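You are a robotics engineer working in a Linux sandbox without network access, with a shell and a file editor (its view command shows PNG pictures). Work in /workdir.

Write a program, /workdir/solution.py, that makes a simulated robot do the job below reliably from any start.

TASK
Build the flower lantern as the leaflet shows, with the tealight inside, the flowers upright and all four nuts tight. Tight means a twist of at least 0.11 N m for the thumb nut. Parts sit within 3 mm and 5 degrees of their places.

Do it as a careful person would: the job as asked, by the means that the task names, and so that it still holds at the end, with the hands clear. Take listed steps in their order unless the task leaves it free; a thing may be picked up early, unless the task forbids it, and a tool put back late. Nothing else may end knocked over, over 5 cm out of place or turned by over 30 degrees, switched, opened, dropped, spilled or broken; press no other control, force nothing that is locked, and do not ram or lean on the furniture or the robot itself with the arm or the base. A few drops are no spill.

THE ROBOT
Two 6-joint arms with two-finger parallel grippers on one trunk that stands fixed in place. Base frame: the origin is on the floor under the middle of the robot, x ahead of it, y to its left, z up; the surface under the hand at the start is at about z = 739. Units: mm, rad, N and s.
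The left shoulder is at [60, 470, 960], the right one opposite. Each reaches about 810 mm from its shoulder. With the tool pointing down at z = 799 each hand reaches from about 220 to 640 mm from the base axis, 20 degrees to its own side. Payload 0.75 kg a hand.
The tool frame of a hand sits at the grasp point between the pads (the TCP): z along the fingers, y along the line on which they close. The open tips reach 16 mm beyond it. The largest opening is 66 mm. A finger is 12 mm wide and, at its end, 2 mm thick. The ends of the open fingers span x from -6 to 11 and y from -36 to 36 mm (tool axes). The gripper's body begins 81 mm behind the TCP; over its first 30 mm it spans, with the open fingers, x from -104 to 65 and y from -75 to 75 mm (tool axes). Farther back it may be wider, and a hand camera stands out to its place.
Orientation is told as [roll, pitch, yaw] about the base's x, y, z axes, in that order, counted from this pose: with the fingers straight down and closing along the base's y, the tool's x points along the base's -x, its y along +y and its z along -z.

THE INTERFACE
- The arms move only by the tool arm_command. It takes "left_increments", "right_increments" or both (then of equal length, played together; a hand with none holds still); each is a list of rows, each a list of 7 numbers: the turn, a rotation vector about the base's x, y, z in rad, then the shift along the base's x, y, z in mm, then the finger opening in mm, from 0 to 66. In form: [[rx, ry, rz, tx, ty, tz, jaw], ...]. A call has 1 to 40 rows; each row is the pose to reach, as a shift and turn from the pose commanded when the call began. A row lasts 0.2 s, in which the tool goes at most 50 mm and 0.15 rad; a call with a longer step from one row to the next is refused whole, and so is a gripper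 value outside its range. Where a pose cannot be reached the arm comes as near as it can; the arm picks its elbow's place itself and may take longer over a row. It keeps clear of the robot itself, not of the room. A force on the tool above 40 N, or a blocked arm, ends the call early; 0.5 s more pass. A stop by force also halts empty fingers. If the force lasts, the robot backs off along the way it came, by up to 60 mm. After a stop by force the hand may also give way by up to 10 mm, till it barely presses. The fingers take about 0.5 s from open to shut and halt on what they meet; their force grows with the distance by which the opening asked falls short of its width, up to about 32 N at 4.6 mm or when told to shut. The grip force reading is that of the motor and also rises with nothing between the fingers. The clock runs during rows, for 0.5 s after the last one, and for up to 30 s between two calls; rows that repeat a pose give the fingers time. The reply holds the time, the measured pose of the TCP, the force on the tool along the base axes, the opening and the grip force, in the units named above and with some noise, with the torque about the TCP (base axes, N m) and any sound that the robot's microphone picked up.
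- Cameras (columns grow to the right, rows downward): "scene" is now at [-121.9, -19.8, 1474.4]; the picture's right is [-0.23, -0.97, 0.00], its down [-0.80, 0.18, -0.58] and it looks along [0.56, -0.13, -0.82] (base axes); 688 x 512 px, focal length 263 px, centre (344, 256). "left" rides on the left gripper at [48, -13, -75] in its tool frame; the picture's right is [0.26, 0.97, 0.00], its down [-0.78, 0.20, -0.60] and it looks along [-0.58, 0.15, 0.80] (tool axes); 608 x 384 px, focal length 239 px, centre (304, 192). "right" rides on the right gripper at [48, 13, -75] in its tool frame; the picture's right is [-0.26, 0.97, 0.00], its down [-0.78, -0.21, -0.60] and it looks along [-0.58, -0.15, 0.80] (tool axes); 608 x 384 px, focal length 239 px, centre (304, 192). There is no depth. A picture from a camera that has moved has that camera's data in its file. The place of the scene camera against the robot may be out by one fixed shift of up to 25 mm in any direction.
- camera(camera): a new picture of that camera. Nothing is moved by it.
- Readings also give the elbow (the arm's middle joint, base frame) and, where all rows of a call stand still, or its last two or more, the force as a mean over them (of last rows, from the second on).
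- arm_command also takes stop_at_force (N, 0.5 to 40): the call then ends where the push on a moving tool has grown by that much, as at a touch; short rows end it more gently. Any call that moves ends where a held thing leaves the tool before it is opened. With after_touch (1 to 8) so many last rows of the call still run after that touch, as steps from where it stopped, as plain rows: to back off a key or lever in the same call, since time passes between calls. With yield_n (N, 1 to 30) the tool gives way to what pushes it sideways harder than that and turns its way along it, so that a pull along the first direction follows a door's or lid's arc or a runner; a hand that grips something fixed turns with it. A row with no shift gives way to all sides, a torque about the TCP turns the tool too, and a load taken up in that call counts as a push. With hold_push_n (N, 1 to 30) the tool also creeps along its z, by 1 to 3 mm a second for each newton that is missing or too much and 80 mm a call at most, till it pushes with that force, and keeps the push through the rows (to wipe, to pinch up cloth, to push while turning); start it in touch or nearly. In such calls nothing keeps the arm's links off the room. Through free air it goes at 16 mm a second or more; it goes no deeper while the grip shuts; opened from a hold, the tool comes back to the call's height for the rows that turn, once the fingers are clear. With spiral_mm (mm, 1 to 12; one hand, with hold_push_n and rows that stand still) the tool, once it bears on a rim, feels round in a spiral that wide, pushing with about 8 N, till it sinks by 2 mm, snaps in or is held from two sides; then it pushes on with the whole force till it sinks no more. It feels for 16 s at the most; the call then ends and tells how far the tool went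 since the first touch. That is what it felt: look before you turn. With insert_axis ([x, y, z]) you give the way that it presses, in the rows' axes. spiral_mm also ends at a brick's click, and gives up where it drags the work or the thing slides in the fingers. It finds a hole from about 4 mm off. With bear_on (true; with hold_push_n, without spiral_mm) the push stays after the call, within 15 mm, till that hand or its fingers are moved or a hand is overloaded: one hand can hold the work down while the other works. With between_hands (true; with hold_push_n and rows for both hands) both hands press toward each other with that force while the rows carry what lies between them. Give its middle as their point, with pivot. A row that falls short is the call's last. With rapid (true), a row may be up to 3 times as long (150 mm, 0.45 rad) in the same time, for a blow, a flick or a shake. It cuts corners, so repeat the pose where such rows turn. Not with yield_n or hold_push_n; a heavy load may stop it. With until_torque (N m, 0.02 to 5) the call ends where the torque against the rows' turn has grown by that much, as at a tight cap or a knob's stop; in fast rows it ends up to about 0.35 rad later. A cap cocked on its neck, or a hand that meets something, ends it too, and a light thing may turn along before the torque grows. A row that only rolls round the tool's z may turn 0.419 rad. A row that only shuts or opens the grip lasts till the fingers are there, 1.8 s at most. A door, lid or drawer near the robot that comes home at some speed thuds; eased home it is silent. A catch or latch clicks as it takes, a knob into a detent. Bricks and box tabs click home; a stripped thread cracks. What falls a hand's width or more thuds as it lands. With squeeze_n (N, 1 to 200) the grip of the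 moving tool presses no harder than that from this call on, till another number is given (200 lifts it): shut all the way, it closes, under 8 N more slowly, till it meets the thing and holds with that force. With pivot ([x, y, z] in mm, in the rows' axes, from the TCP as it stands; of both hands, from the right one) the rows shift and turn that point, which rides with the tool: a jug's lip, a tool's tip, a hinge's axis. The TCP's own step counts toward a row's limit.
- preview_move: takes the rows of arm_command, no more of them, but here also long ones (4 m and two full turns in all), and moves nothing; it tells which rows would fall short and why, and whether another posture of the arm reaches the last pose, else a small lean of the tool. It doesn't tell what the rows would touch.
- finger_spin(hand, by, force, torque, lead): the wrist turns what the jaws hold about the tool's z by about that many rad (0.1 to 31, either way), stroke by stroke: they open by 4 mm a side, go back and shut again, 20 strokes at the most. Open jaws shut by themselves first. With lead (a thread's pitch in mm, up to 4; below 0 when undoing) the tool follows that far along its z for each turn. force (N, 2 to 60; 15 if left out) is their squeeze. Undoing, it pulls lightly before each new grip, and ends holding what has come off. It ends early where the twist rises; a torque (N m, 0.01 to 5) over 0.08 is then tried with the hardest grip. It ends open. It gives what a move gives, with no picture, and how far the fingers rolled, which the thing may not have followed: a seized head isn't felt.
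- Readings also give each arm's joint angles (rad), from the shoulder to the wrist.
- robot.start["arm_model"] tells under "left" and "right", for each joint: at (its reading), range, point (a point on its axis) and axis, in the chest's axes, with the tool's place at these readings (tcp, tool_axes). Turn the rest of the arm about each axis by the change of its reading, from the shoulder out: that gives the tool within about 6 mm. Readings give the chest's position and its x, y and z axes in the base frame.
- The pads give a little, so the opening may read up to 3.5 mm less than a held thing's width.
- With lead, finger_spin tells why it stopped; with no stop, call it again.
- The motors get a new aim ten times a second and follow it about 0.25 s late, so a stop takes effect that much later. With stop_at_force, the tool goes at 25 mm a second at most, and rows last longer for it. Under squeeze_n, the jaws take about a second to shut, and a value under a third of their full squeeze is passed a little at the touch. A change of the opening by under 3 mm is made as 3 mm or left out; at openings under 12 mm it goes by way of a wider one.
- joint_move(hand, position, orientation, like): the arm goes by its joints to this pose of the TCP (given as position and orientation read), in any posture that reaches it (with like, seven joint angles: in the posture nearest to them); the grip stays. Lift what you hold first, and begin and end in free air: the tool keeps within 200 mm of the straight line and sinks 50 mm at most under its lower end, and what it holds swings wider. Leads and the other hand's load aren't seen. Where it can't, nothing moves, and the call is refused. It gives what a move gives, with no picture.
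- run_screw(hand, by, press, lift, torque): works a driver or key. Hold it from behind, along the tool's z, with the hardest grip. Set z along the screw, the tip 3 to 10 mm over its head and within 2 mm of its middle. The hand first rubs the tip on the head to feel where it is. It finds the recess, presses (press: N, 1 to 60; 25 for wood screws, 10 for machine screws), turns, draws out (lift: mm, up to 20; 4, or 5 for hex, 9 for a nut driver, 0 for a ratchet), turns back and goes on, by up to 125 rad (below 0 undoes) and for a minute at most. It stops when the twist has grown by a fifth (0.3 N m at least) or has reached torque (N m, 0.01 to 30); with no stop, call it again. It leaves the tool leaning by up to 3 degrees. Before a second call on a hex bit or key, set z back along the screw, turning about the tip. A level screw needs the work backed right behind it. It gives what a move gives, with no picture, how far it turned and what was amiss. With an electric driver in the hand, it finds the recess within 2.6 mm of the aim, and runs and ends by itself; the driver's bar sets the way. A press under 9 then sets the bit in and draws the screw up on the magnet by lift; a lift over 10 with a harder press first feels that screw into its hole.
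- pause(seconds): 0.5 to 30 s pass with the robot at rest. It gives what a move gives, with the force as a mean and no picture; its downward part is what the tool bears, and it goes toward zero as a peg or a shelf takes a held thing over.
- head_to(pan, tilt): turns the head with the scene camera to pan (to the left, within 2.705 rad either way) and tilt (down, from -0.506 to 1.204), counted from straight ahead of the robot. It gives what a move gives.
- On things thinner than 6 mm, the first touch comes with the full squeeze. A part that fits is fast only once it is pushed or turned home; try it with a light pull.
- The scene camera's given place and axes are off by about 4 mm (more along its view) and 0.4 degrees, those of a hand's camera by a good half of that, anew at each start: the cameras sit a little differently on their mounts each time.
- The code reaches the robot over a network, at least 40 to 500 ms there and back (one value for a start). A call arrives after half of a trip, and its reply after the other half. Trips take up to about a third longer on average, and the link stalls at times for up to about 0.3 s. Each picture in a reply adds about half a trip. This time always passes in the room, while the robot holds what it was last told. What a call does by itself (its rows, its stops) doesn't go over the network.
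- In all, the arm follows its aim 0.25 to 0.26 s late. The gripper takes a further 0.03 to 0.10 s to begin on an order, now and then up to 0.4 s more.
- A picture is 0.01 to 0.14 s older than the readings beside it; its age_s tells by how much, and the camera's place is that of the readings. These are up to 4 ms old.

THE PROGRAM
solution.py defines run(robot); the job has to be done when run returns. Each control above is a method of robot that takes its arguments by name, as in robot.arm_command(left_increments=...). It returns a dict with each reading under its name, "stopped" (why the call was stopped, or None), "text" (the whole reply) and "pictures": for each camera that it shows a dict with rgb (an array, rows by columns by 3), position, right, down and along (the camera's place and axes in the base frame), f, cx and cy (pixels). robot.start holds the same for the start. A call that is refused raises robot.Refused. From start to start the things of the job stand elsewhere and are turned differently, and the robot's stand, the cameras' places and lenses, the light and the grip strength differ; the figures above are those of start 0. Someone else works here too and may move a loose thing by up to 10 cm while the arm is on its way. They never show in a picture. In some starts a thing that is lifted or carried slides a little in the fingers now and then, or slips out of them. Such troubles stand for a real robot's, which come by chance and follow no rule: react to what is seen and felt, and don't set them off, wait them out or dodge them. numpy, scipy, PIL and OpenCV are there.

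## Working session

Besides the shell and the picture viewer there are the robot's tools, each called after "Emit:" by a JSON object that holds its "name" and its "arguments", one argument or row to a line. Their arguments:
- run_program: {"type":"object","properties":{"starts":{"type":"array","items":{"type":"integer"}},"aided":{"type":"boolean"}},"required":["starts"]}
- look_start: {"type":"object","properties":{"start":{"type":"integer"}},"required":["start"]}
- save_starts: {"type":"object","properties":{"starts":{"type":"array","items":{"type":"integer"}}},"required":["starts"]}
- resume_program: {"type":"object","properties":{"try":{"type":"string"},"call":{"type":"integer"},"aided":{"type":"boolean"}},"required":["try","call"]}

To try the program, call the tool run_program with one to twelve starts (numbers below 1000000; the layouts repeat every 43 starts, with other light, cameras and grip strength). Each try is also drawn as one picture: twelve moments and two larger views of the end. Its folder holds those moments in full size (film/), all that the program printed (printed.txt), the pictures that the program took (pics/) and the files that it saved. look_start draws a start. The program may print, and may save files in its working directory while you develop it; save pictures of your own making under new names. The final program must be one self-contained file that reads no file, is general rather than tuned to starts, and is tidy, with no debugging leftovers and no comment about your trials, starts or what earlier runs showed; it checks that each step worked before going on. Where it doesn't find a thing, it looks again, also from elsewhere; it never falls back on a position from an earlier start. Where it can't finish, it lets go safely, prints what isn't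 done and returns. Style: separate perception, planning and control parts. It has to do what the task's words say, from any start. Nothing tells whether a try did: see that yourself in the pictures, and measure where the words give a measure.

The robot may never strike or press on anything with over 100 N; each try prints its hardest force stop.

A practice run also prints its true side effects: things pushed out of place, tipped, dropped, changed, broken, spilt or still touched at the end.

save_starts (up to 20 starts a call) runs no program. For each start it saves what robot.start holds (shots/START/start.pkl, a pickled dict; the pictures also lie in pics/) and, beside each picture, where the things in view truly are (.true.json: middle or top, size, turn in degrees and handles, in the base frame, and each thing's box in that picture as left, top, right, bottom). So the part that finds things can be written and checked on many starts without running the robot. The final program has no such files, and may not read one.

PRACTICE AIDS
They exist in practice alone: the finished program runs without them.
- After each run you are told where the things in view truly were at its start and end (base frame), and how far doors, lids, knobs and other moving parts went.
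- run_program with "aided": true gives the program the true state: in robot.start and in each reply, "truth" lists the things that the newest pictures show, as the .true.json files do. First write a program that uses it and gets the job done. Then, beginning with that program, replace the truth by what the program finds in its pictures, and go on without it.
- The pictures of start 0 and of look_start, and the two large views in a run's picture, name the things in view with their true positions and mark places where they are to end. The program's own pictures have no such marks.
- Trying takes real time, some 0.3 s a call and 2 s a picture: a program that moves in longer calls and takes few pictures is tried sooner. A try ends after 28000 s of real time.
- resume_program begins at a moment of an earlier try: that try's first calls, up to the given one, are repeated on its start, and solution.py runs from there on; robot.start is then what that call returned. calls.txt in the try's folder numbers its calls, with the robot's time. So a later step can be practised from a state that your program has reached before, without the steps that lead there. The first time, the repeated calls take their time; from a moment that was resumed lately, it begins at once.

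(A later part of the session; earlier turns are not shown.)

```bash
cd /workdir; cat dev/p8_skills.py
```

```text
# ======================================================================================
# Control: the hands' skills
# ======================================================================================

PARKED = {side: pose((260, 440 * sign, 1000), POINTING_DOWN) for side, sign in SIDES.items()}
# From where the left hand surveys the bench (x, y, z, roll, pitch, yaw); the right one mirrors it.
SURVEY = ((240, 370, 1000, 0.1, 0.3, 0.2), (330, 330, 1000, 0, 0.2, -0.2), (430, 340, 980, 0.1, -0.1, 0.6),
          (530, 300, 965, 0, -0.35, -0.3), (510, 210, 975, 0.15, -0.3, 0.5), (520, 150, 965, -0.35, -0.4, -0.9),
          (430, 130, 990, -0.35, -0.1, -1.6), (400, 200, 950, 0.05, 0.15, -2.3), (290, 130, 1020, -0.25, 0.1, -1.2),
          (250, 130, 980, -0.1, 0.15, -0.3), (350, 150, 950, 0.2, -0.2, 0.5), (450, 140, 950, -0.15, -0.25, 0.0),
          (400, 300, 1010, 0, 0.1, 2.0))
# The aim is off by these shifts in turn, where a part doesn't go in at once.
SEARCH = np.vstack([np.zeros((2, 3)), 1.2 * ring_directions(4), 2.2 * ring_directions(6) @ rot_z(0.5), 3.2 * ring_directions(6)])
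STROKE = 2.7          # the wrist rolls from minus to plus this angle
FREE_RUN = 35.5       # a nut turns at least this far from the start of its thread before it meets the roof
NUT_OPENING = 33.0
GENTLE_SQUEEZE, FULL_SQUEEZE = 12.0, 200.0  # in N; the tealight's shell is thin
TIGHT = 0.19          # the twist, in N m, to which the nuts are tightened; the wrist's friction is part of it


class Hand:
    """An arm that takes, carries and puts the bench's parts."""

    def __init__(self, arm, planner):
        self.arm, self.side, self.planner, self.bench = arm, arm.side, planner, planner.bench
        self.part = self.grip = self.held = None  # what it holds, how, and at which pose in the tool's frame
        self.goal = None                          # the pose, in the base's frame, at which that is to sit
        self.view = None

    # ---- moving and looking

    def load(self):
        return np.zeros((0, 3)) if self.part is None else apply(self.held, self.part.shape.skin[::7])

    def aloft(self, T):
        return self.planner.aloft(self.side, T, self.load())

    def travel(self, T):
        self.arm.follow(self.planner.way(self.side, self.arm.tool, T, self.load()))
        self.carry()

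    def park(self):
        if np.linalg.norm(difference(self.arm.tool, PARKED[self.side])[:3]) > 40:
            self.travel(self.aloft(PARKED[self.side]))

    def carry(self):
        if self.part is not None:
            self.part.pose = self.arm.tool @ self.held

    def look(self):
        self.carry()
        self.view = self.arm.look()
        return self.view

    def survey(self, variant):
        """Views of this hand's half of the bench; each variant looks from somewhat elsewhere."""
        sign, views = SIDES[self.side], []
        if self.part is None:
            self.arm.jaw = FULL_OPENING
        for x, y, z, roll, pitch, yaw in SURVEY:
            place = np.array([x, y * sign, z]) + min(variant, 1) * rot_z(2.4 * variant) @ (35, 0, 0)
            self.travel(self.aloft(pose(place, tool_axes(roll * sign, pitch, yaw * sign + 0.3 * np.sin(variant)))))
            views.append(self.look())
            if self.part is not None:
                self.view.free = self.view.uncovered(self.load())
        self.park()
        return views

    def locate(self, part, shift=3.0):
        """Corrects, by the last view, the pose of a part that stands on the bench."""
        if part is self.bench.base:
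            return self.locate_lantern(shift)
        on_edge = -2 < self.bench.beyond_edge(part.pose[:3, 3]) < part.shape.radius
        flat = not on_edge and tilt_of(part.pose) < (0.1 if part.shape.turns else 0.5)
        lean = 0.003 if flat else 0.03 if part.shape.turns else 0.05
        spread = spread_of([shift, shift, 0.5 if flat else 0.9], [lean, lean, shift / max(part.shape.radius, 40)])
        if part.shape is PANE:
            fit = fit_racked(part.pose, shift, [self.view], self.bench.others(part))
        else:
            fit = fit_shape(part.shape, levelled(part.pose) if flat else part.pose, spread, [self.view], self.bench.others(part))
        log("   locate", part.shape.name, txt(fit.pose), mm(difference(fit.pose, part.pose)), "%.2f %d" % (fit.support, fit.seen))
        debug(self.view, part.shape, fit.pose, self.bench.others(part), False, (), fit.support)
        if fit.seen > 60:
            if fit.support < (0.35 if np.linalg.norm((fit.pose - part.pose)[:3, 3]) < shift else 0.5):
                raise Trouble(f"the {part.shape.name} is not where it was")
            part.pose = fit.pose

    def locate_lantern(self, shift, pivot=None, swing=0.0):
        """Corrects the lantern's pose by the last view; it may have swung about a pivot."""
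        bench = self.bench
        guesses = swung(bench.base.pose, bench.base.pose[:3, 3] if pivot is None else pivot, swing)
        fit = fit_lantern(guesses, spread_of([shift, shift, max(0.5, shift / 4)], [0.003, 0.003, shift / 80]), [self.view], bench)
        debug(self.view, BASE, fit.pose, bench.others(*bench.lantern()), False, bench.riders(), fit.support)
        if fit.seen > 60 and fit.support > 0.4:
            bench.move_base(fit.pose)
        elif fit.seen > 200:
            raise Trouble("the lantern is not where it was")

    def squared(self, held):
        """A pose in the tool's frame without what the pads don't allow."""
        axes, shape = held[:3, :3], self.part.shape
        point = apply(held, self.grip.point) * [1, 0, 1]
        axes = turn_between(axes[:, 2], unit(axes[:, 2] * [1, 0, 1])) @ axes
        if shape in (POST, PANE):
            axes = axes @ rot_z(-wrap(np.arctan2(axes[1, 0], axes[1, 1]), np.pi))
        return pose(point, axes) @ pose(-self.grip.point)

    def feel_held(self, pivoted=False):
        """Looks how the held part lies between the pads."""
        fit = fit_held(self.part.shape, self.squared(self.held), self.look(), pivoted)
        log("   held", mm(difference(fit.pose, self.held)), "%.2f %d" % (fit.support, fit.seen))
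        debug(self.view, self.part.shape, fit.pose, (), True, (), fit.support)
        if fit.support < (0.22 if self.part.shape is NUT else 0.35) or not self.holds(self.grip.width):
            raise Trouble(f"the {self.part.shape.name} isn't seen between the fingers")
        self.held = fit.pose
        self.carry()

    # ---- taking and putting

    def holds(self, width):
        return -max(3.8, 0.15 * width) < self.arm.opening - width < 1.5 and self.arm.opening > 1.2

    def shut_on(self, shape, width):
        self.arm.set_jaw(0, squeeze_n=GENTLE_SQUEEZE if shape is TEALIGHT else FULL_SQUEEZE)
        log("   width", self.arm.opening)
        if not self.holds(width):
            raise Trouble(f"the grip missed the {shape.name}")

    def grasp(self, part, grip, tool):
        """Looks at the part from near and shuts the fingers on it; returns where the tool was to be for that."""
        arm, in_part = self.arm, inverse(part.pose) @ tool
        arm.jaw = grip.opening
        self.travel(backed(tool, STAND_OFF))
        self.look()
        self.locate(part)
        tool = part.pose @ in_part
        arm.line(backed(tool, 22))
        arm.line(backed(tool, 5), 60)
        arm.settle(tool, across=1.0, along=1.0, angle=0.02, tries=6)
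        log("   at grip", mm(arm.miss(tool, (0, 0, 0))))
        self.shut_on(part.shape, grip.width)
        return tool

    def take(self, part, grip):
        arm = self.arm
        tool = self.grasp(part, grip, self.planner.taking(self.side, part, grip, self.planner.obstacles(part))[1])
        self.part, self.grip = part, grip
        self.held = self.squared(inverse(arm.tool) @ tool @ grip.held)
        into = np.kron(np.eye(2), arm.tool[:3, :3].T)
        spread = into @ spread_of([1.5, 1.5, 0.5], [0.005, 0.005, 0.02]) @ into.T
        fit = fit_shape(part.shape, self.held, spread, [self.look()], self.bench.others(part), held=True)
        log("   gripped", mm(difference(fit.pose, self.held)), "%.2f %d" % (fit.support, fit.seen))
        self.held, gripped = fit.pose, self.view
        arm.line(raised(arm.tool, LIFT), 60)
        self.feel_held()
        if part.shape is NUT:
            reversal = signs_of_reversal(gripped, gripped.tool @ fit.pose) + signs_of_reversal(self.view, part.pose)
            log("   reversal %.2f" % reversal)
            if reversal > 0:
                self.held = self.held @ pose(UP * NUT_HEIGHT, rot_y(np.pi))
                self.grip = min(GRIPS[NUT], key=lambda other: np.cos(other.tilt - grip.tilt))
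                self.carry()

    def press(self, T, depth):
        """Goes down to depth below T, or bears on what is in the way; returns how far above T the tool then is."""
        self.arm.line(raised(T, -depth), 20, bearing=True)
        self.carry()
        return self.arm.tool[2, 3] - T[2, 3]

    def let_go(self):
        self.arm.relax()
        self.carry()
        self.arm.set_jaw(self.arm.opening + 1 + RELEASE)
        self.part = None
        self.arm.line(raised(self.arm.tool, STAND_OFF), 60)

    def ways_held(self):
        """The poses in the tool's frame to plan with: as the part is held and, if that is near enough, as it was to be."""
        off = difference(*(held @ pose(self.grip.point) for held in (self.held, self.grip.held)))
        return [self.held, self.grip.held][:2 if np.linalg.norm(off[:3]) < 5 and np.linalg.norm(off[3:]) < 0.1 else 1]

    def placing(self, places, lift=LIFT):
        """The pose in which the held part is best let go on one of the places, or None."""
        for held in self.ways_held():
            tool = self.planner.putting(self.side, self.part.shape, places, held, self.grip.width, self.planner.obstacles(self.part), lift)[1]
            if tool is not None:
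                return tool @ held

    def seating(self, seat):
        return self.placing([self.bench.seat_pose(self.part.shape, seat)], ENTRY[self.part.shape] + 12)

    def put(self, places):
        """Stands the held part on the best of the places."""
        part, place = self.part, self.placing(places)
        if place is None:
            raise Trouble(f"the {part.shape.name} can't be put down as it is held")
        tipped = tilt_of(place) > 0.1
        self.travel(raised(place @ inverse(self.held), LIFT + 5))
        self.feel_held()
        self.arm.line(raised(place @ inverse(self.held), 8), 60)
        left = self.press(place @ inverse(self.held), 4)
        log("   put", "%.1f" % left, self.arm.force)
        if left > 4:
            raise Trouble(f"something is in the way of the {part.shape.name}")
        self.let_go()
        part.pose = at_rest(part, places[0][2, 3])
        self.look()
        self.locate(part, 5.0 if tipped else 2.0)

    def lay_down(self):
        """Lowers the held part, however it lies between the pads, on a roomy place and lets go."""
        places, crowding = self.planner.spots(self.part.shape, self.planner.obstacles(self.part))
        height = max(FINGERTIP, self.load()[:, 2].max())
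        place = places[np.argmin(crowding + stretch_cost(self.planner.stretch(self.side, places + UP * (height + Kinematics.HAND + LIFT))))]
        self.travel(pose(place + UP * (height + LIFT), POINTING_DOWN))
        self.press(pose(place + UP * height, POINTING_DOWN), 4)
        self.let_go()

    def drag(self, grip, route):
        """Slides the lantern over the board, by each of the route's shifts in turn, watching how it swings."""
        arm, bench = self.arm, self.bench
        tool = self.grasp(bench.base, grip, bench.base.pose @ grip.tool)
        handle = apply(bench.base.pose, grip.point)
        in_tool, start, origin = apply(inverse(tool), handle), arm.tool, bench.base.pose[:3, 3]
        bench.move_base(shifted(bench.base.pose, (apply(start, in_tool) - handle) * [1, 1, 0]))
        for shift in route[1:]:
            step = (origin + shift - bench.base.pose[:3, 3]) * [1, 1, 0]
            goal = shifted(arm.tool, apply(trailing(bench.base.pose, grip, step), grip.point) - apply(bench.base.pose, grip.point))
            goal = pose([*goal[:2, 3], start[2, 3] - 1], start[:3, :3])
            if self.planner.stretch(self.side, wrists(goal)) > WRIST_REACH + 5:
                break
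            arm.line(goal, 60, bearing=True)
            T, handle = trailing(bench.base.pose, grip, step), apply(arm.tool, in_tool)
            bench.move_base(shifted(T, (handle - apply(T, grip.point)) * [1, 1, 0]))
            log("   drag", mm(arm.miss(goal, (0, 0, 0))), arm.force, arm.opening)
            if grip.width == ROD_WIDTH:
                self.look()
                self.locate_lantern(3.0, handle, 0.4)
        self.press(pose([*arm.tool[:2, 3], start[2, 3]], arm.tool[:3, :3]), 3)
        self.let_go()
        self.look()
        self.locate_lantern(5.0, handle, 0.4)

    def withdraw(self):
        """Gets clear after some trouble, with the part only if that is still held."""
        arm = self.arm
        arm.relax()
        if self.part is not None and not self.holds(self.grip.width):
            self.part = None
        if self.part is None and arm.jaw == 0:
            arm.set_jaw(arm.opening + 1 + RELEASE)
        arm.line(self.aloft(arm.tool), 60)
        self.park()

    # ---- building

    def aim(self, height):
        """The tool's pose with the held part at a height over its seat."""
        base = self.bench.base.pose
        return pose(apply(base, self.goal[:3, 3] + UP * height), rot_z(yaw_of(base)) @ self.goal[:3, :3]) @ inverse(self.held)

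    def viewpoint(self, near):
        """A pose level with near from which the camera shows the lantern well."""
        group, best = self.bench.lantern(), (-np.inf, near)
        for shift in np.vstack([np.zeros(3), *(radius * ring_directions(8) for radius in (45, 90, 135))]):
            T = shifted(near, shift)
            if 800 - 3 * np.linalg.norm(shift) > best[0] and self.planner.stretch(self.side, wrists(T)) < WRIST_REACH:
                others = [*self.bench.others(*group, self.part), Part(self.part.shape, T @ self.held)]
                length = np.minimum(group_edges(group, np.eye(4), self.view.moved_to(T), others, False)[4], 3).sum()
                best = max(best, (min(length, 800) - 3 * np.linalg.norm(shift), T), key=lambda pair: pair[0])
        return best[1]

    def bring(self, seat):
        """Brings the held part near a seat and finds how the two lie."""
        bench, shape = self.bench, self.part.shape
        if shape is NUT:
            self.held = pose(self.held[:3, 3], self.grip.held[:3, :3])
        place = self.seating(seat)
        if place is None:
            raise Trouble(f"the {shape.name} can't be built in as it is held")
        axes = (inverse(bench.base.pose) @ place)[:3, :3]
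        self.goal = pose(SEATS[shape][seat][:3, 3], axes)
        if shape is NUT:
            self.goal[:3, :3] = rot_z(self.arm.postures([place @ inverse(self.held)])[0][5] + STROKE) @ axes
        self.travel(self.viewpoint(self.aloft(self.aim(ENTRY[shape] + 12))))
        self.feel_held()
        self.locate_lantern(4.0)

    def hover(self, entry, offset, pivoted):
        """Sets the held part just over the height at which something guides it to its seat; returns the
        tool's pose at the touch."""
        arm, guided = self.arm, entry < ENTRY[self.part.shape]
        arm.line(self.aim(entry + 6), 25, guided)
        self.feel_held(pivoted)
        self.locate_lantern(1.5)
        over = shifted(self.aim(entry + 3), offset)
        arm.line(over, 20, guided)
        arm.settle(over, self.held[:3, 3], across=0.7, tries=3, bearing=guided)
        log("   above", mm(arm.miss(over, self.held[:3, 3])), arm.force, arm.bias * 1e3)
        return raised(over, -3)

    def went_straight(self, entry):
        """Whether the held part is seen to be in its guides, and not just to have turned or slid between the pads."""
        before = self.held
        self.feel_held(True)
        turn = np.linalg.norm(difference(self.held, before)[3:])
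        log("   straight %.3f %.1f" % (turn, self.arm.tool[2, 3] - self.aim(entry)[2, 3]))
        return turn < 0.045 and self.arm.tool[2, 3] < self.aim(entry)[2, 3] - 2.5

    def feed(self, entry, offsets):
        """Sets the held part into what guides it from a height over its seat on, searching if it lands on the rim."""
        for k, offset in enumerate(offsets):
            left = self.press(self.hover(entry, offset, k > 0), 7)
            log("   in %.1f" % left, self.arm.force)
            if left < -3.7 and (self.arm.force[2] < 9 or entry < 10) and (self.part.shape is not PANE or self.went_straight(entry)):
                return
            self.arm.line(self.aim(entry + 11), 30, bearing=True)
        raise Trouble(f"the {self.part.shape.name} doesn't go in")

    def lower(self):
        """Leads the held part down to its seat."""
        arm, shape = self.arm, self.part.shape
        if ENTRY[shape] > 30:
            if any(self.press(self.aim(ENTRY[shape] - depth), 0) > 5 for depth in (17, 29)):
                raise Trouble(f"the {shape.name} jams")
            arm.line(self.aim(18), 45, bearing=True)
            log("   down", mm(arm.miss(self.aim(18), self.held[:3, 3])), arm.force)
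        if shape is POST:
            self.feed(BASE_TOP - POCKET_FLOOR, 0.6 * SEARCH[:12])
        for depth in (4, 6, 8):
            left = self.press(self.aim(0), depth)
            log("   seat %.1f" % left, arm.force)
            if left < (2.0 if depth < 8 else 3.6):
                return
            arm.line(raised(arm.tool, 6), 30, bearing=True)
        raise Trouble(f"the {shape.name} doesn't go home")

    def build(self, seat):
        """Builds in the held part."""
        part, bench = self.part, self.bench
        self.bring(seat)
        if part.shape is NUT:
            return self.screw_on(seat)
        self.travel(self.aim(ENTRY[part.shape] + 16))
        self.feed(ENTRY[part.shape], SEARCH)
        self.lower()
        self.let_go()
        part.seat, part.pose = seat, bench.seat_pose(part.shape, seat)
        try:
            self.look()
            self.locate_lantern(2.0)
            seen = look_at_seat(part.shape, seat, [self.view], bench, bench.others(part), 0.4, 9.0)
            if seen is None or seen.seat is None:
                raise Trouble(f"the {part.shape.name} doesn't sit in its place")
        except Trouble:
            part.seat = None
            raise

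    # ---- the nuts

    def sight_rod(self, seat):
        """Corrects the lantern's place by a rod's tip, seen from two sides past the held nut: the roof has play."""
        bench = self.bench
        self.travel(self.planner.drawn_in(self.side, self.aim(ENTRY[NUT] + 35)) @ pose(axes=rot_z(np.pi)))
        views = [self.look()]
        self.arm.roll(-np.pi)
        views.append(self.look())
        for view in views:
            view.free = view.uncovered(self.load(), margin=2)
        self.locate_lantern(1.5)
        tip = bench.base.pose @ pose(ROD_PLACES[seat] + UP * (ROD_TOP - ROD_TIP.height))
        fit = fit_shape(ROD_TIP, tip, spread_of(1.3, 1e-4), views)
        log("   tip", mm(difference(fit.pose, tip))[:3], "%.2f %d" % (fit.support, fit.seen), *[(fit_shape(ROD_TIP, tip, spread_of([1.3, 1.3, 0.01], 1e-4), [v]).pose - tip)[:2, 3] for v in views])
        debug(self.view, ROD_TIP, fit.pose, (), False, (), fit.support)
        if fit.support < 0.35:
            raise Trouble("the rod's tip isn't seen")
        bench.move_base(shifted(bench.base.pose, (fit.pose - tip)[:3, 3] * [1, 1, 0]))

    def line_up(self, offset):
        """Sets the held nut just over its rod; returns the tool's pose at the touch. The aim has to be true:
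        the jolt with which the thread takes a nut that is held aside can throw a post out of its pocket."""
        arm = self.arm
        for _ in range(5):
            arm.line(self.aim(ENTRY[NUT] + 10), 50)
            self.feel_held()
            self.held = pose(self.held[:3, 3], self.grip.held[:3, :3])
            over = shifted(self.aim(ENTRY[NUT] + 3.5), offset)
            arm.line(raised(over, 0.5), 20)
            arm.settle(over, self.held[:3, 3], across=0.6, along=2.0, tries=4)
            log("   above", mm(arm.miss(over, self.held[:3, 3])), arm.force, self.held[:3, 3])
            if np.hypot(*arm.miss(over, self.held[:3, 3])[:2]) < 0.8:
                return raised(over, -3.5)
        raise Trouble("the nut can't be lined up with its rod")

    def screw_on(self, seat):
        """Starts the held nut on its rod, and screws it down."""
        arm, nut = self.arm, self.part
        for offset in 0.7 * SEARCH[:6]:
            self.sight_rod(seat)
            left = self.press(self.line_up(offset), 6)
            log("   on rod %.1f" % left, arm.force)
            turned = STROKE - arm.joints[5]
            arm.roll(turned)
            arm.relax()
            self.feel_held()
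            height = nut.pose[2, 3] - self.bench.seat_pose(NUT, seat)[2, 3]
            log("   height %.1f" % height)
            if height < ENTRY[NUT] - 1:
                self.part, nut.seat, nut.pose = None, seat, raised(self.bench.seat_pose(NUT, seat), height)
                return self.screw_down(nut, turned)
            arm.roll(-STROKE - arm.joints[5], sink=-1.0)
            arm.line(self.aim(ENTRY[NUT] + 11), 30, bearing=True)
        raise Trouble("the nut doesn't go on its rod")

    def over_nut(self, nut, axes):
        """The tool's pose to turn a nut, with the fingertips clear of the roof."""
        plate = self.bench.seat_pose(NUT, nut.seat)[2, 3]
        return pose([*nut.pose[:2, 3], max(plate + 4.5, nut.pose[2, 3] + 2) + FINGERTIP], axes)

    def return_to(self, nut):
        """Brings the open fingers round a nut that is on its rod."""
        grip = BUILDING_GRIPS[NUT][0]
        tool = self.planner.building(self.side, NUT, nut.seat, grip.held, grip.width, self.planner.obstacles(nut))[1]
        axes = rot_z(self.arm.postures([tool])[0][5] - STROKE) @ tool[:3, :3]
        self.arm.jaw = NUT_OPENING
        self.travel(raised(self.over_nut(nut, axes), 25))
        self.look()
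        self.locate_lantern(3.0)
        self.arm.line(raised(self.over_nut(nut, axes), 14), 30)
        self.arm.settle(raised(self.over_nut(nut, axes), 10), across=1.0)
        self.arm.line(raised(self.over_nut(nut, axes), 2), 30)

    def regrip(self, nut):
        """Opens, rolls back and shuts on the nut again; returns its gap over the roof."""
        arm, bench = self.arm, self.bench
        arm.set_jaw(NUT_OPENING)
        low = bench.seat_pose(NUT, nut.seat)[2, 3] + 3 + FINGERTIP - arm.tool[2, 3]
        if low > 0:
            arm.line(raised(arm.tool, low + 2), 20)
            log("   lifted %.1f" % low, arm.tool[2, 3])
        views = [self.look()]
        arm.roll(-STROKE - arm.joints[5])
        fit = fit_nut_on_rod(nut.pose, [*views, self.look()], bench.others(nut))
        gap = fit.pose[2, 3] - bench.seat_pose(NUT, nut.seat)[2, 3]
        log("   nut gap %.2f" % gap, mm(difference(fit.pose, nut.pose))[:3], "%.2f" % fit.support, apply(inverse(arm.tool), fit.pose[:3, 3]))
        debug(self.view, NUT, fit.pose, (), False, (), fit.support)
        if fit.support < 0.4:
            raise Trouble("the nut isn't seen on its rod")
        bench.move_base(shifted(bench.base.pose, (fit.pose - nut.pose)[:3, 3] * [1, 1, 0]))
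        nut.pose = levelled(fit.pose)
        tool = self.over_nut(nut, rot_z(yaw_of(arm.tool @ pose(axes=POINTING_DOWN))) @ POINTING_DOWN)
        miss = arm.miss(tool, (0, 0, 12))
        if np.hypot(*miss[:2]) > 1.5 or abs(miss[2]) > 1.5 or np.hypot(*miss[3:5]) > 0.025:
            arm.settle(tool, (0, 0, 12), across=1.0, along=1.2, angle=0.016)
            log("   settled", mm(miss), mm(arm.miss(tool, (0, 0, 12))))
        self.shut_on(NUT, 2 * NUT_RADIUS)
        return gap

    def stroke(self, free):
        """Turns the gripped nut, briskly by as much as it is known to run free and then step by step,
        till it resists or the wrist's stroke ends; tells whether it resists."""
        arm = self.arm
        if free > 0.3 and arm.roll(min(free, STROKE - arm.joints[5]), until_torque=0.12):
            return True
        while arm.joints[5] < STROKE - 0.1:
            arm.roll(0.15)
            log("   step q6 %.2f" % arm.joints[5], "%.2f" % arm.twist, arm.force)
            if arm.twist > 0.095:
                return True
        return False

    def tighten(self):
        """Twists the gripped nut, pressing on it so that the lantern doesn't turn along; tells whether it is tight."""
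        arm, twists = self.arm, [0.0]
        for k in range(14):
            arm.roll(0.025, sink=0.7 * (k < 8))
            twists.append(arm.twist)
            log("   more q6 %.2f" % arm.joints[5], "%.2f" % arm.twist, arm.force)
            if min(twists[-2:]) > TIGHT or (k > 2 and max(twists[-3:]) < 0.07) or arm.joints[5] > STROKE + 0.25:
                break
        return min(twists[-2:]) > TIGHT or np.median(twists[-5:]) > 0.8 * TIGHT

    def screw_down(self, nut, turned=None):
        """Screws down a nut round which the fingers are, and which has been turned by that much, if that is known."""
        arm, resisted = self.arm, False
        for _ in range(14):
            gap = self.regrip(nut)
            begin = arm.joints[5]
            free = 0.0 if resisted else 2 * STROKE * (gap > 1.8) if turned is None else FREE_RUN - turned
            resisted = self.stroke(free)
            nut.tight = resisted and self.tighten()
            if turned is not None:
                turned += arm.joints[5] - begin
            log("   turned", turned, arm.twist, arm.force, nut.tight)
            if nut.tight:
                break
            arm.relax()
            nut.pose = raised(nut.pose, -0.6)
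        self.let_go()
        self.look()
        self.locate_lantern(4.0, nut.pose[:3, 3], 0.75)
        if not nut.tight:
            raise Trouble("the nut doesn't get tight")
```

```bash
cd /workdir; cat dev/p9_task.py; cat dev/p7_arm.py
```

```text
# ======================================================================================
# The job
# ======================================================================================

MOST_STEPS, MOST_TROUBLES, MOST_TROUBLES_IN_A_ROW, MOST_DRAGS_IN_A_ROW = 90, 12, 4, 5


class Builder:
    """Does, step by step, what the state of the bench calls for."""

    def __init__(self, robot):
        arms = {side: Arm(robot, side) for side in SIDES}
        self.bench = Bench()
        self.planner = Planner(self.bench, {side: arm.kinematics for side, arm in arms.items()})
        self.hands = {side: Hand(arm, self.planner) for side, arm in arms.items()}
        self.surveys = self.drags = 0  # the drags since a part was last built in
        self.early_views = []  # kept until the arms are calibrated
        self.calibrated = self.started = False

    def hand(self, side):
        """The hand of that side, with the other one out of its way."""
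        for hand in self.hands.values():
            if hand.side != side:
                hand.park()
        return self.hands[side]

    def calibrate(self, views):
        """Finds the cameras' colour casts, the arms' errors and the board, by which the frame is levelled."""
        for side, hand in self.hands.items():
            own = [view for view in views if view.side == side]
            hand.arm.balance = white_balance(own)
            for view in own:
                view.balance = hand.arm.balance
        calibrate(views, [view.free for view in views])
        board = find_board(views)
        self.bench.board = levelled(board)
        for hand in self.hands.values():
            hand.arm.kinematics.stand = self.bench.board @ inverse(board)
        for view in views:
            view.locate()
        self.calibrated = True

    def look_round(self):
        """Surveys the bench with both hands, and again from elsewhere while a part is missing."""
        for hand in self.hands.values():
            hand.withdraw()
        views = []
        for _ in range(2):
            views += [view for side in SIDES for view in self.hand(side).survey(self.surveys)]
            self.surveys += 1
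            if not self.calibrated:
                self.early_views += views
                self.calibrate(self.early_views)
                self.early_views = []
            take_stock(views, self.bench, [hand.part for hand in self.hands.values() if hand.part], not self.started)
            if not any(self.bench.missing(shape) for shape in SEATS):
                break

    def shift(self, sites, parts, users=None):
        """Shifts one of the parts, or else a neighbour that keeps the hands from it; tells whether it could."""
        plans = [sites.shifting(part, users) for part in parts]
        if all(plan[0] == np.inf for plan in plans):
            plans += [sites.shifting(other, keep_clear=[part]) for part in parts for other in self.planner.hindering(part)]
        cost, part, side, grip, place = min(plans, key=lambda plan: plan[0])
        if cost == np.inf:
            return False
        log("SHIFT", part.shape.name, txt(part.pose), "->", txt(place), side, "%.0f" % np.degrees(grip.tilt), "%.1f" % cost)
        hand = self.hand(side)
        hand.take(part, grip)
        if hand.placing([place]) is not None:
            hand.put([place])
        return True

    def set_down(self, hand):
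        """Stands what a hand holds on a free place, a pane in a rack."""
        part, bench = hand.part, self.bench
        if part.shape is PANE:
            places = [rack.pose for rack in bench.racks if all(np.linalg.norm(pane.middle - rack.middle) > 50 for pane in bench.loose(PANE))]
        else:
            holds = [(0, hand.side, held, hand.grip.width) for held in hand.ways_held()]
            places = [self.planner.setting_down(part, holds, [(hand.side, grip) for grip in BUILDING_GRIPS[part.shape][::2]])[2]]
        if not places or places[0] is None:
            raise Trouble(f"no place was found for the {part.shape.name}")
        self.hand(hand.side).put(places)

    def go_on_with(self, hand):
        """Builds in, or else sets down, what a hand holds after some trouble."""
        shape = hand.part.shape
        if shape is self.bench.due() and hand.grip in BUILDING_GRIPS[shape] and (shape is PANE or not hand.part.retried):
            hand.part.retried = True
            for seat in self.bench.open_seats(shape):
                if hand.seating(seat) is not None:
                    return self.hand(hand.side).build(seat)
        self.set_down(hand)

    def retighten(self, nut):
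        grip, obstacles = BUILDING_GRIPS[NUT][0], self.planner.obstacles(nut)
        cost, side = min((self.planner.building(side, NUT, nut.seat, grip.held, grip.width, obstacles)[0], side) for side in SIDES)
        if cost == np.inf:
            raise Trouble("a nut on its rod is out of reach")
        self.hand(side).return_to(nut)
        self.hands[side].screw_down(nut)

    def move_lantern(self, sites):
        """Clears the lantern's route of one part or, if it is clear, drags the lantern."""
        blockers = sites.blockers()
        if blockers:
            sizes = sorted({part.shape.radius for part in blockers}, reverse=True)
            if not any(self.shift(sites, [part for part in blockers if part.shape.radius == size]) for size in sizes):
                raise Trouble(f"the {blockers[0].shape.name} can't be cleared out of the lantern's way")
            return
        if self.drags >= MOST_DRAGS_IN_A_ROW:
            raise Trouble(f"no place for the lantern lets the hands build in the {self.bench.due().name}")
        self.drags += 1
        side, grip, route = self.planner.dragging(sites.shifts[sites.next_route])
        log("DRAG", txt(self.bench.base.pose), route[-1], len(route), "of", len(sites.next_route), side, grip.point, "%.0f" % np.degrees(grip.tilt))
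        self.hand(side).drag(grip, route)

    def step(self):
        bench, planner, shape = self.bench, self.planner, self.bench.due()
        for hand in self.hands.values():
            if hand.part is not None:
                return self.go_on_with(hand)
        for nut in bench.built(NUT):
            if not nut.tight:
                return self.retighten(nut)
        if shape is None:
            return
        if not bench.loose(shape):
            raise Trouble(f"no {shape.name} was found")
        self.started = True
        sites = Sites(planner)
        if sites.hopeless():
            raise Trouble(f"the {shape.name}'s seat is out of the hands' reach")
        if len(sites.next_route) > 1:
            return self.move_lantern(sites)
        options = planner.building_options(shape)
        for seat, ways in options.items():
            plan = planner.direct(bench.loose(shape), ways)
            if plan is not None:
                part, side, grip = plan
                log("BUILD", shape.name, txt(part.pose), "seat", seat, side, "%.0f" % np.degrees(grip.tilt))
                self.hand(side).take(part, grip)
                self.drags = 0
                return self.hands[side].build(seat) if self.hands[side].grip is grip else None
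        users = [way[1:] for way in next(iter(options.values()))[:6]]
        if users and shape is not PANE and self.shift(sites, bench.loose(shape), users):
            return
        sites = Sites(planner, stay=False)
        if len(sites.next_route) == 1:
            raise Trouble(f"no way was found to build in the {shape.name}")
        self.move_lantern(sites)

    def undone(self):
        left = [f"{len(self.bench.open_seats(shape))} x {shape.name} not built in" for shape in SEATS if self.bench.open_seats(shape)]
        return left + ["a nut not tight" for nut in self.bench.built(NUT) if not nut.tight]

    def work(self, setbacks):
        """Builds until all is done or there has been too much trouble, that is, one of the setbacks."""
        troubles, in_a_row, unsure = 0, 0, True
        for hand in self.hands.values():
            hand.arm.take_charge()
        for _ in range(MOST_STEPS):
            if not self.undone() or troubles >= MOST_TROUBLES or in_a_row >= MOST_TROUBLES_IN_A_ROW:
                break
            try:
                if unsure:
                    self.look_round()
                self.step()
                in_a_row, unsure = 0, False
            except setbacks as trouble:
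                print(f"Trouble: {trouble}.")
                log_trouble()
                troubles, in_a_row, unsure = troubles + 1, in_a_row + 1, True

    def finish(self, setbacks):
        """Sets down whatever is still held and takes the hands away."""
        for hand, way in itertools.product(self.hands.values(), (self.set_down, Hand.lay_down)):
            try:
                hand.withdraw()
                if hand.part is not None:
                    way(hand)
                    hand.park()
            except setbacks as trouble:
                print(f"Trouble: {trouble}.")


def run(robot):
    builder, setbacks = Builder(robot), (Trouble, robot.Refused)
    builder.work(setbacks)
    builder.finish(setbacks)
    print("Not done: " + ", ".join(builder.undone()) + "." if builder.undone() else "The lantern is built.")


# ======================================================================================
# Control: one arm
# ======================================================================================

class Arm:
    """Moves a tool to true poses, making up for the sag and the friction of the arm's joints."""

    # A joint rests at its command plus its sag, give or take its friction; both grow with the weight's lever.
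    SAG = np.array([0, 15.5, 7.4, 45, 22, 0]) / 1000
    FRICTION = np.array([2.6, 6.2, 6.1, 1.4, 2.9, 3.7]) / 1000
    LOAD_FRICTION = np.array([0, 8.6, 0.8, 3, 3.8, 0]) / 1000

    def __init__(self, robot, side):
        self.robot, self.side = robot, side
        mount = inverse(self.read_pose(robot.start)) @ camera_pose(robot.start["pictures"][side])
        self.kinematics = Kinematics((60, 470 * SIDES[side], 960), mount)
        self.bias = np.zeros(6)    # what the commands need besides, learnt on the way
        self.balance = np.ones(3)  # the camera's white balance
        self.jaw = FULL_OPENING
        self.read(robot.start)
        self.order = self.read_pose(robot.start)  # the commanded pose

    def read_pose(self, reply):
        return pose(reply[self.side + "_position"], tool_axes(*reply[self.side + "_orientation"]))

    def read(self, reply):
        self.joints = self.kinematics.solve(self.read_pose(reply))
        self.angles = list(reply[self.side + "_joint angles"])
        self.opening = reply[self.side + "_grip_width"]
        self.force = np.array(reply[self.side + "_ft_force"])
        self.twist = -self.read_pose(reply)[:3, 2] @ reply[self.side + "_torque"]

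    @property
    def tool(self):
        return self.kinematics.true_tool(self.joints)

    @property
    def command(self):
        return self.kinematics.solve(self.order)

    def look(self):
        view = View(self.robot.camera(camera=self.side)["pictures"][self.side], self.side, self.kinematics, self.opening)
        view.balance = self.balance
        return view

    def band(self, q):
        """The middle and the half width of the commands under which the joints rest at q."""
        levers = self.kinematics.weight_arms(q + self.kinematics.errors[:6])
        return q - self.SAG * levers + self.bias, self.FRICTION + self.LOAD_FRICTION * abs(levers)

    def strain(self):
        """Where each command stands in its band: beyond -1 and 1 the joint pushes against something."""
        middle, half = self.band(self.joints)
        return (self.command - middle) / half

    def take_charge(self):
        """Commands the arm to stay where it is, so that the commanded pose is known exactly."""
        self.order = self.kinematics.forward(self.band(self.joints)[0])
        position, orientation = self.order[:3, 3], Rotation.from_matrix(self.order[:3, :3] @ POINTING_DOWN).as_euler("xyz")
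        try:
            self.read(self.robot.joint_move(hand=self.side, position=position.tolist(), orientation=orientation.tolist(), like=self.angles))
        except self.robot.Refused as refusal:
            print(f"The {self.side} arm keeps its command: {refusal}")

    def postures(self, poses):
        postures = [self.kinematics.reading_for(T) for T in poses]
        if any(q is None for q in postures):
            raise Trouble(f"a pose is out of the {self.side} arm's reach")
        return postures

    def commands(self, postures, speed):
        """Commanded joint angles, row by row, that lead the joints through the postures."""
        stations, strain = [self.taut(postures[0] - self.joints)], self.strain().clip(-1, 1)
        for before, q in zip([self.joints, *postures], postures):
            strain = np.where(abs(q - before) > 4e-4, np.sign(q - before), strain)
            middle, half = self.band(q)
            stations.append(middle + strain * half)
        fine = np.vstack([stations[0], *(np.linspace(a, b, 2 + int(abs(b - a).max() / 0.05))[1:]
                                         for a, b in zip(stations, stations[1:]))])
        tools = [self.kinematics.forward(q) for q in fine]
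        steps = np.array([difference(b, a) for a, b in zip(tools, tools[1:])])
        cost = np.maximum(np.linalg.norm(steps[:, :3], axis=1) / (0.2 * speed), np.linalg.norm(steps[:, 3:], axis=1) / 0.135)
        reached = np.r_[0, np.cumsum(cost + 1e-9)]
        marks = np.linspace(0, reached[-1], int(reached[-1]) + 2)
        if len(marks) > 2:
            marks = np.insert(marks, -1, 0.25 * marks[-2] + 0.75 * marks[-1])
        rows = np.array([np.interp(marks[1:], reached, column) for column in fine.T]).T
        return np.vstack([self.ramp(stations[0]), rows]) if abs(stations[0] - self.command).max() > 0.003 else rows

    def taut(self, step):
        """The command at which no joint has moved yet, but all are about to make their step."""
        middle, half = self.band(self.joints)
        slack = (abs(step) > 4e-4) & (np.sign(step) * self.strain() < 0.8)
        return np.where(slack, middle + 0.8 * np.sign(step) * half, self.command)

    def ramp(self, command):
        """Commanded joint angles, row by row, that lead straight to a command."""
        return np.linspace(self.command, command, 2 + int(abs(command - self.command).max() / 0.04))[1:]

    def play(self, poses, **options):
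        """Commands the poses, one a row, in one call; tells why it was stopped, if it was."""
        steps = [difference(T, self.order) for T in poses]
        for before, step in zip(steps, steps[1:]):
            if before[3:] @ step[3:] < -1:  # past half a turn
                step[3:] -= 2 * np.pi * unit(step[3:])
        rows = [[*map(float, step[3:]), *map(float, step[:3]), float(self.jaw)] for step in steps]
        reply = self.robot.arm_command(**{self.side + "_increments": rows}, **options)
        self.read(reply)
        self.order = poses[-1]
        stopped = "out of reach" if "out of reach" in reply["text"] else reply["stopped"]
        if stopped:
            self.take_charge()
        return stopped

    def send(self, commands, bearing=False):
        """Plays commanded joint angles; bearing tells that the tool may press on something at their end."""
        before, passed = self.joints, np.vstack([self.command, commands])
        for first in range(0, len(commands), 38):
            stopped = self.play([self.kinematics.forward(q) for q in commands[first:first + 38]])
            if stopped:
                raise Trouble(f"the {self.side} arm was stopped: {stopped}")
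        if not bearing:
            went, last, strain = self.joints - before, passed[-1] - passed[max(len(passed) - 3, 0)], self.strain()
            expected = np.where((abs(went) > 0.004) & (went * last > 0), np.sign(went), strain.clip(-1, 1))
            self.bias += 0.3 * ((strain - expected) * self.band(self.joints)[1]).clip(-0.01, 0.01)

    def relax(self):
        """Takes back what the commands lie beyond the thing that the tool bears on."""
        middle, half = self.band(self.joints)
        self.play([self.kinematics.forward(q) for q in self.ramp(middle + 0.5 * half * self.strain().clip(-1, 1))])

    def roll(self, angle, pace=0.4, sink=0.0, **options):
        """Turns the wrist alone, by pace a row, while the command sinks by sink."""
        shares = np.linspace(0, 1, 2 + int(abs(angle) / pace))[1:]
        return self.play([raised(self.order @ pose(axes=rot_z(share * angle)), -share * sink) for share in shares], **options)

    def set_jaw(self, opening, **options):
        self.jaw = float(np.clip(opening, 0, FULL_OPENING))
        self.roll(0, **options)

    def follow(self, poses, speed=200, bearing=False):
        self.send(self.commands(self.postures(poses), speed), bearing)

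    def line(self, T, speed=100, bearing=False):
        self.follow(between(self.tool, T), speed, bearing)

    def miss(self, T, point):
        """By what shift of the point (given in the tool's frame) and what turn the tool misses T."""
        return difference(T @ pose(point), self.tool @ pose(point))

    def settle(self, T, point=(0, 0, 0), across=0.5, along=1.5, angle=0.012, tries=4, bearing=False):
        """Nudges the joints until the point lies within across (level) and along (in height) of its place."""
        allowed = np.array([across, across, along, angle, angle, angle])
        for k in range(tries):
            miss = self.miss(T, point)
            if np.hypot(*miss[:2]) < across and (abs(miss) < allowed).all() or (miss[2] < -1 and self.force[2] > 9):
                break
            self.nudge(miss * (1 if k < 2 else 0.6), point, allowed, bearing)

    def nudge(self, miss, point, allowed, bearing):
        """One small step, preferring joints that need not turn back."""
        q = self.joints + self.kinematics.deviation(self.joints)
        slopes = self.kinematics.jacobian(q, apply(self.kinematics.forward(q), point)) / allowed[:, None]
        half, strain, best = self.band(self.joints)[1], self.strain().clip(-1, 1), (np.inf, None)
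        for used in np.array(list(itertools.product((True, False), repeat=6))[:-1]):
            step, part = np.zeros(6), slopes[:, used]
            step[used] = np.linalg.solve(part.T @ part + np.eye(used.sum()) / 0.1 ** 2, part.T @ (miss / allowed))
            scatter = (0.2 * half.clip(max=0.006) + 0.12 * half * abs(np.sign(step) - strain)) * used * np.linalg.norm(slopes, axis=0)
            best = min(best, (((slopes @ step - miss / allowed) ** 2).sum() + scatter @ scatter, step), key=lambda pair: pair[0])
        step = best[1]
        change = step + half * np.where(step != 0, np.sign(step) - strain, 0)
        self.send(self.ramp(self.command + change), bearing)
```

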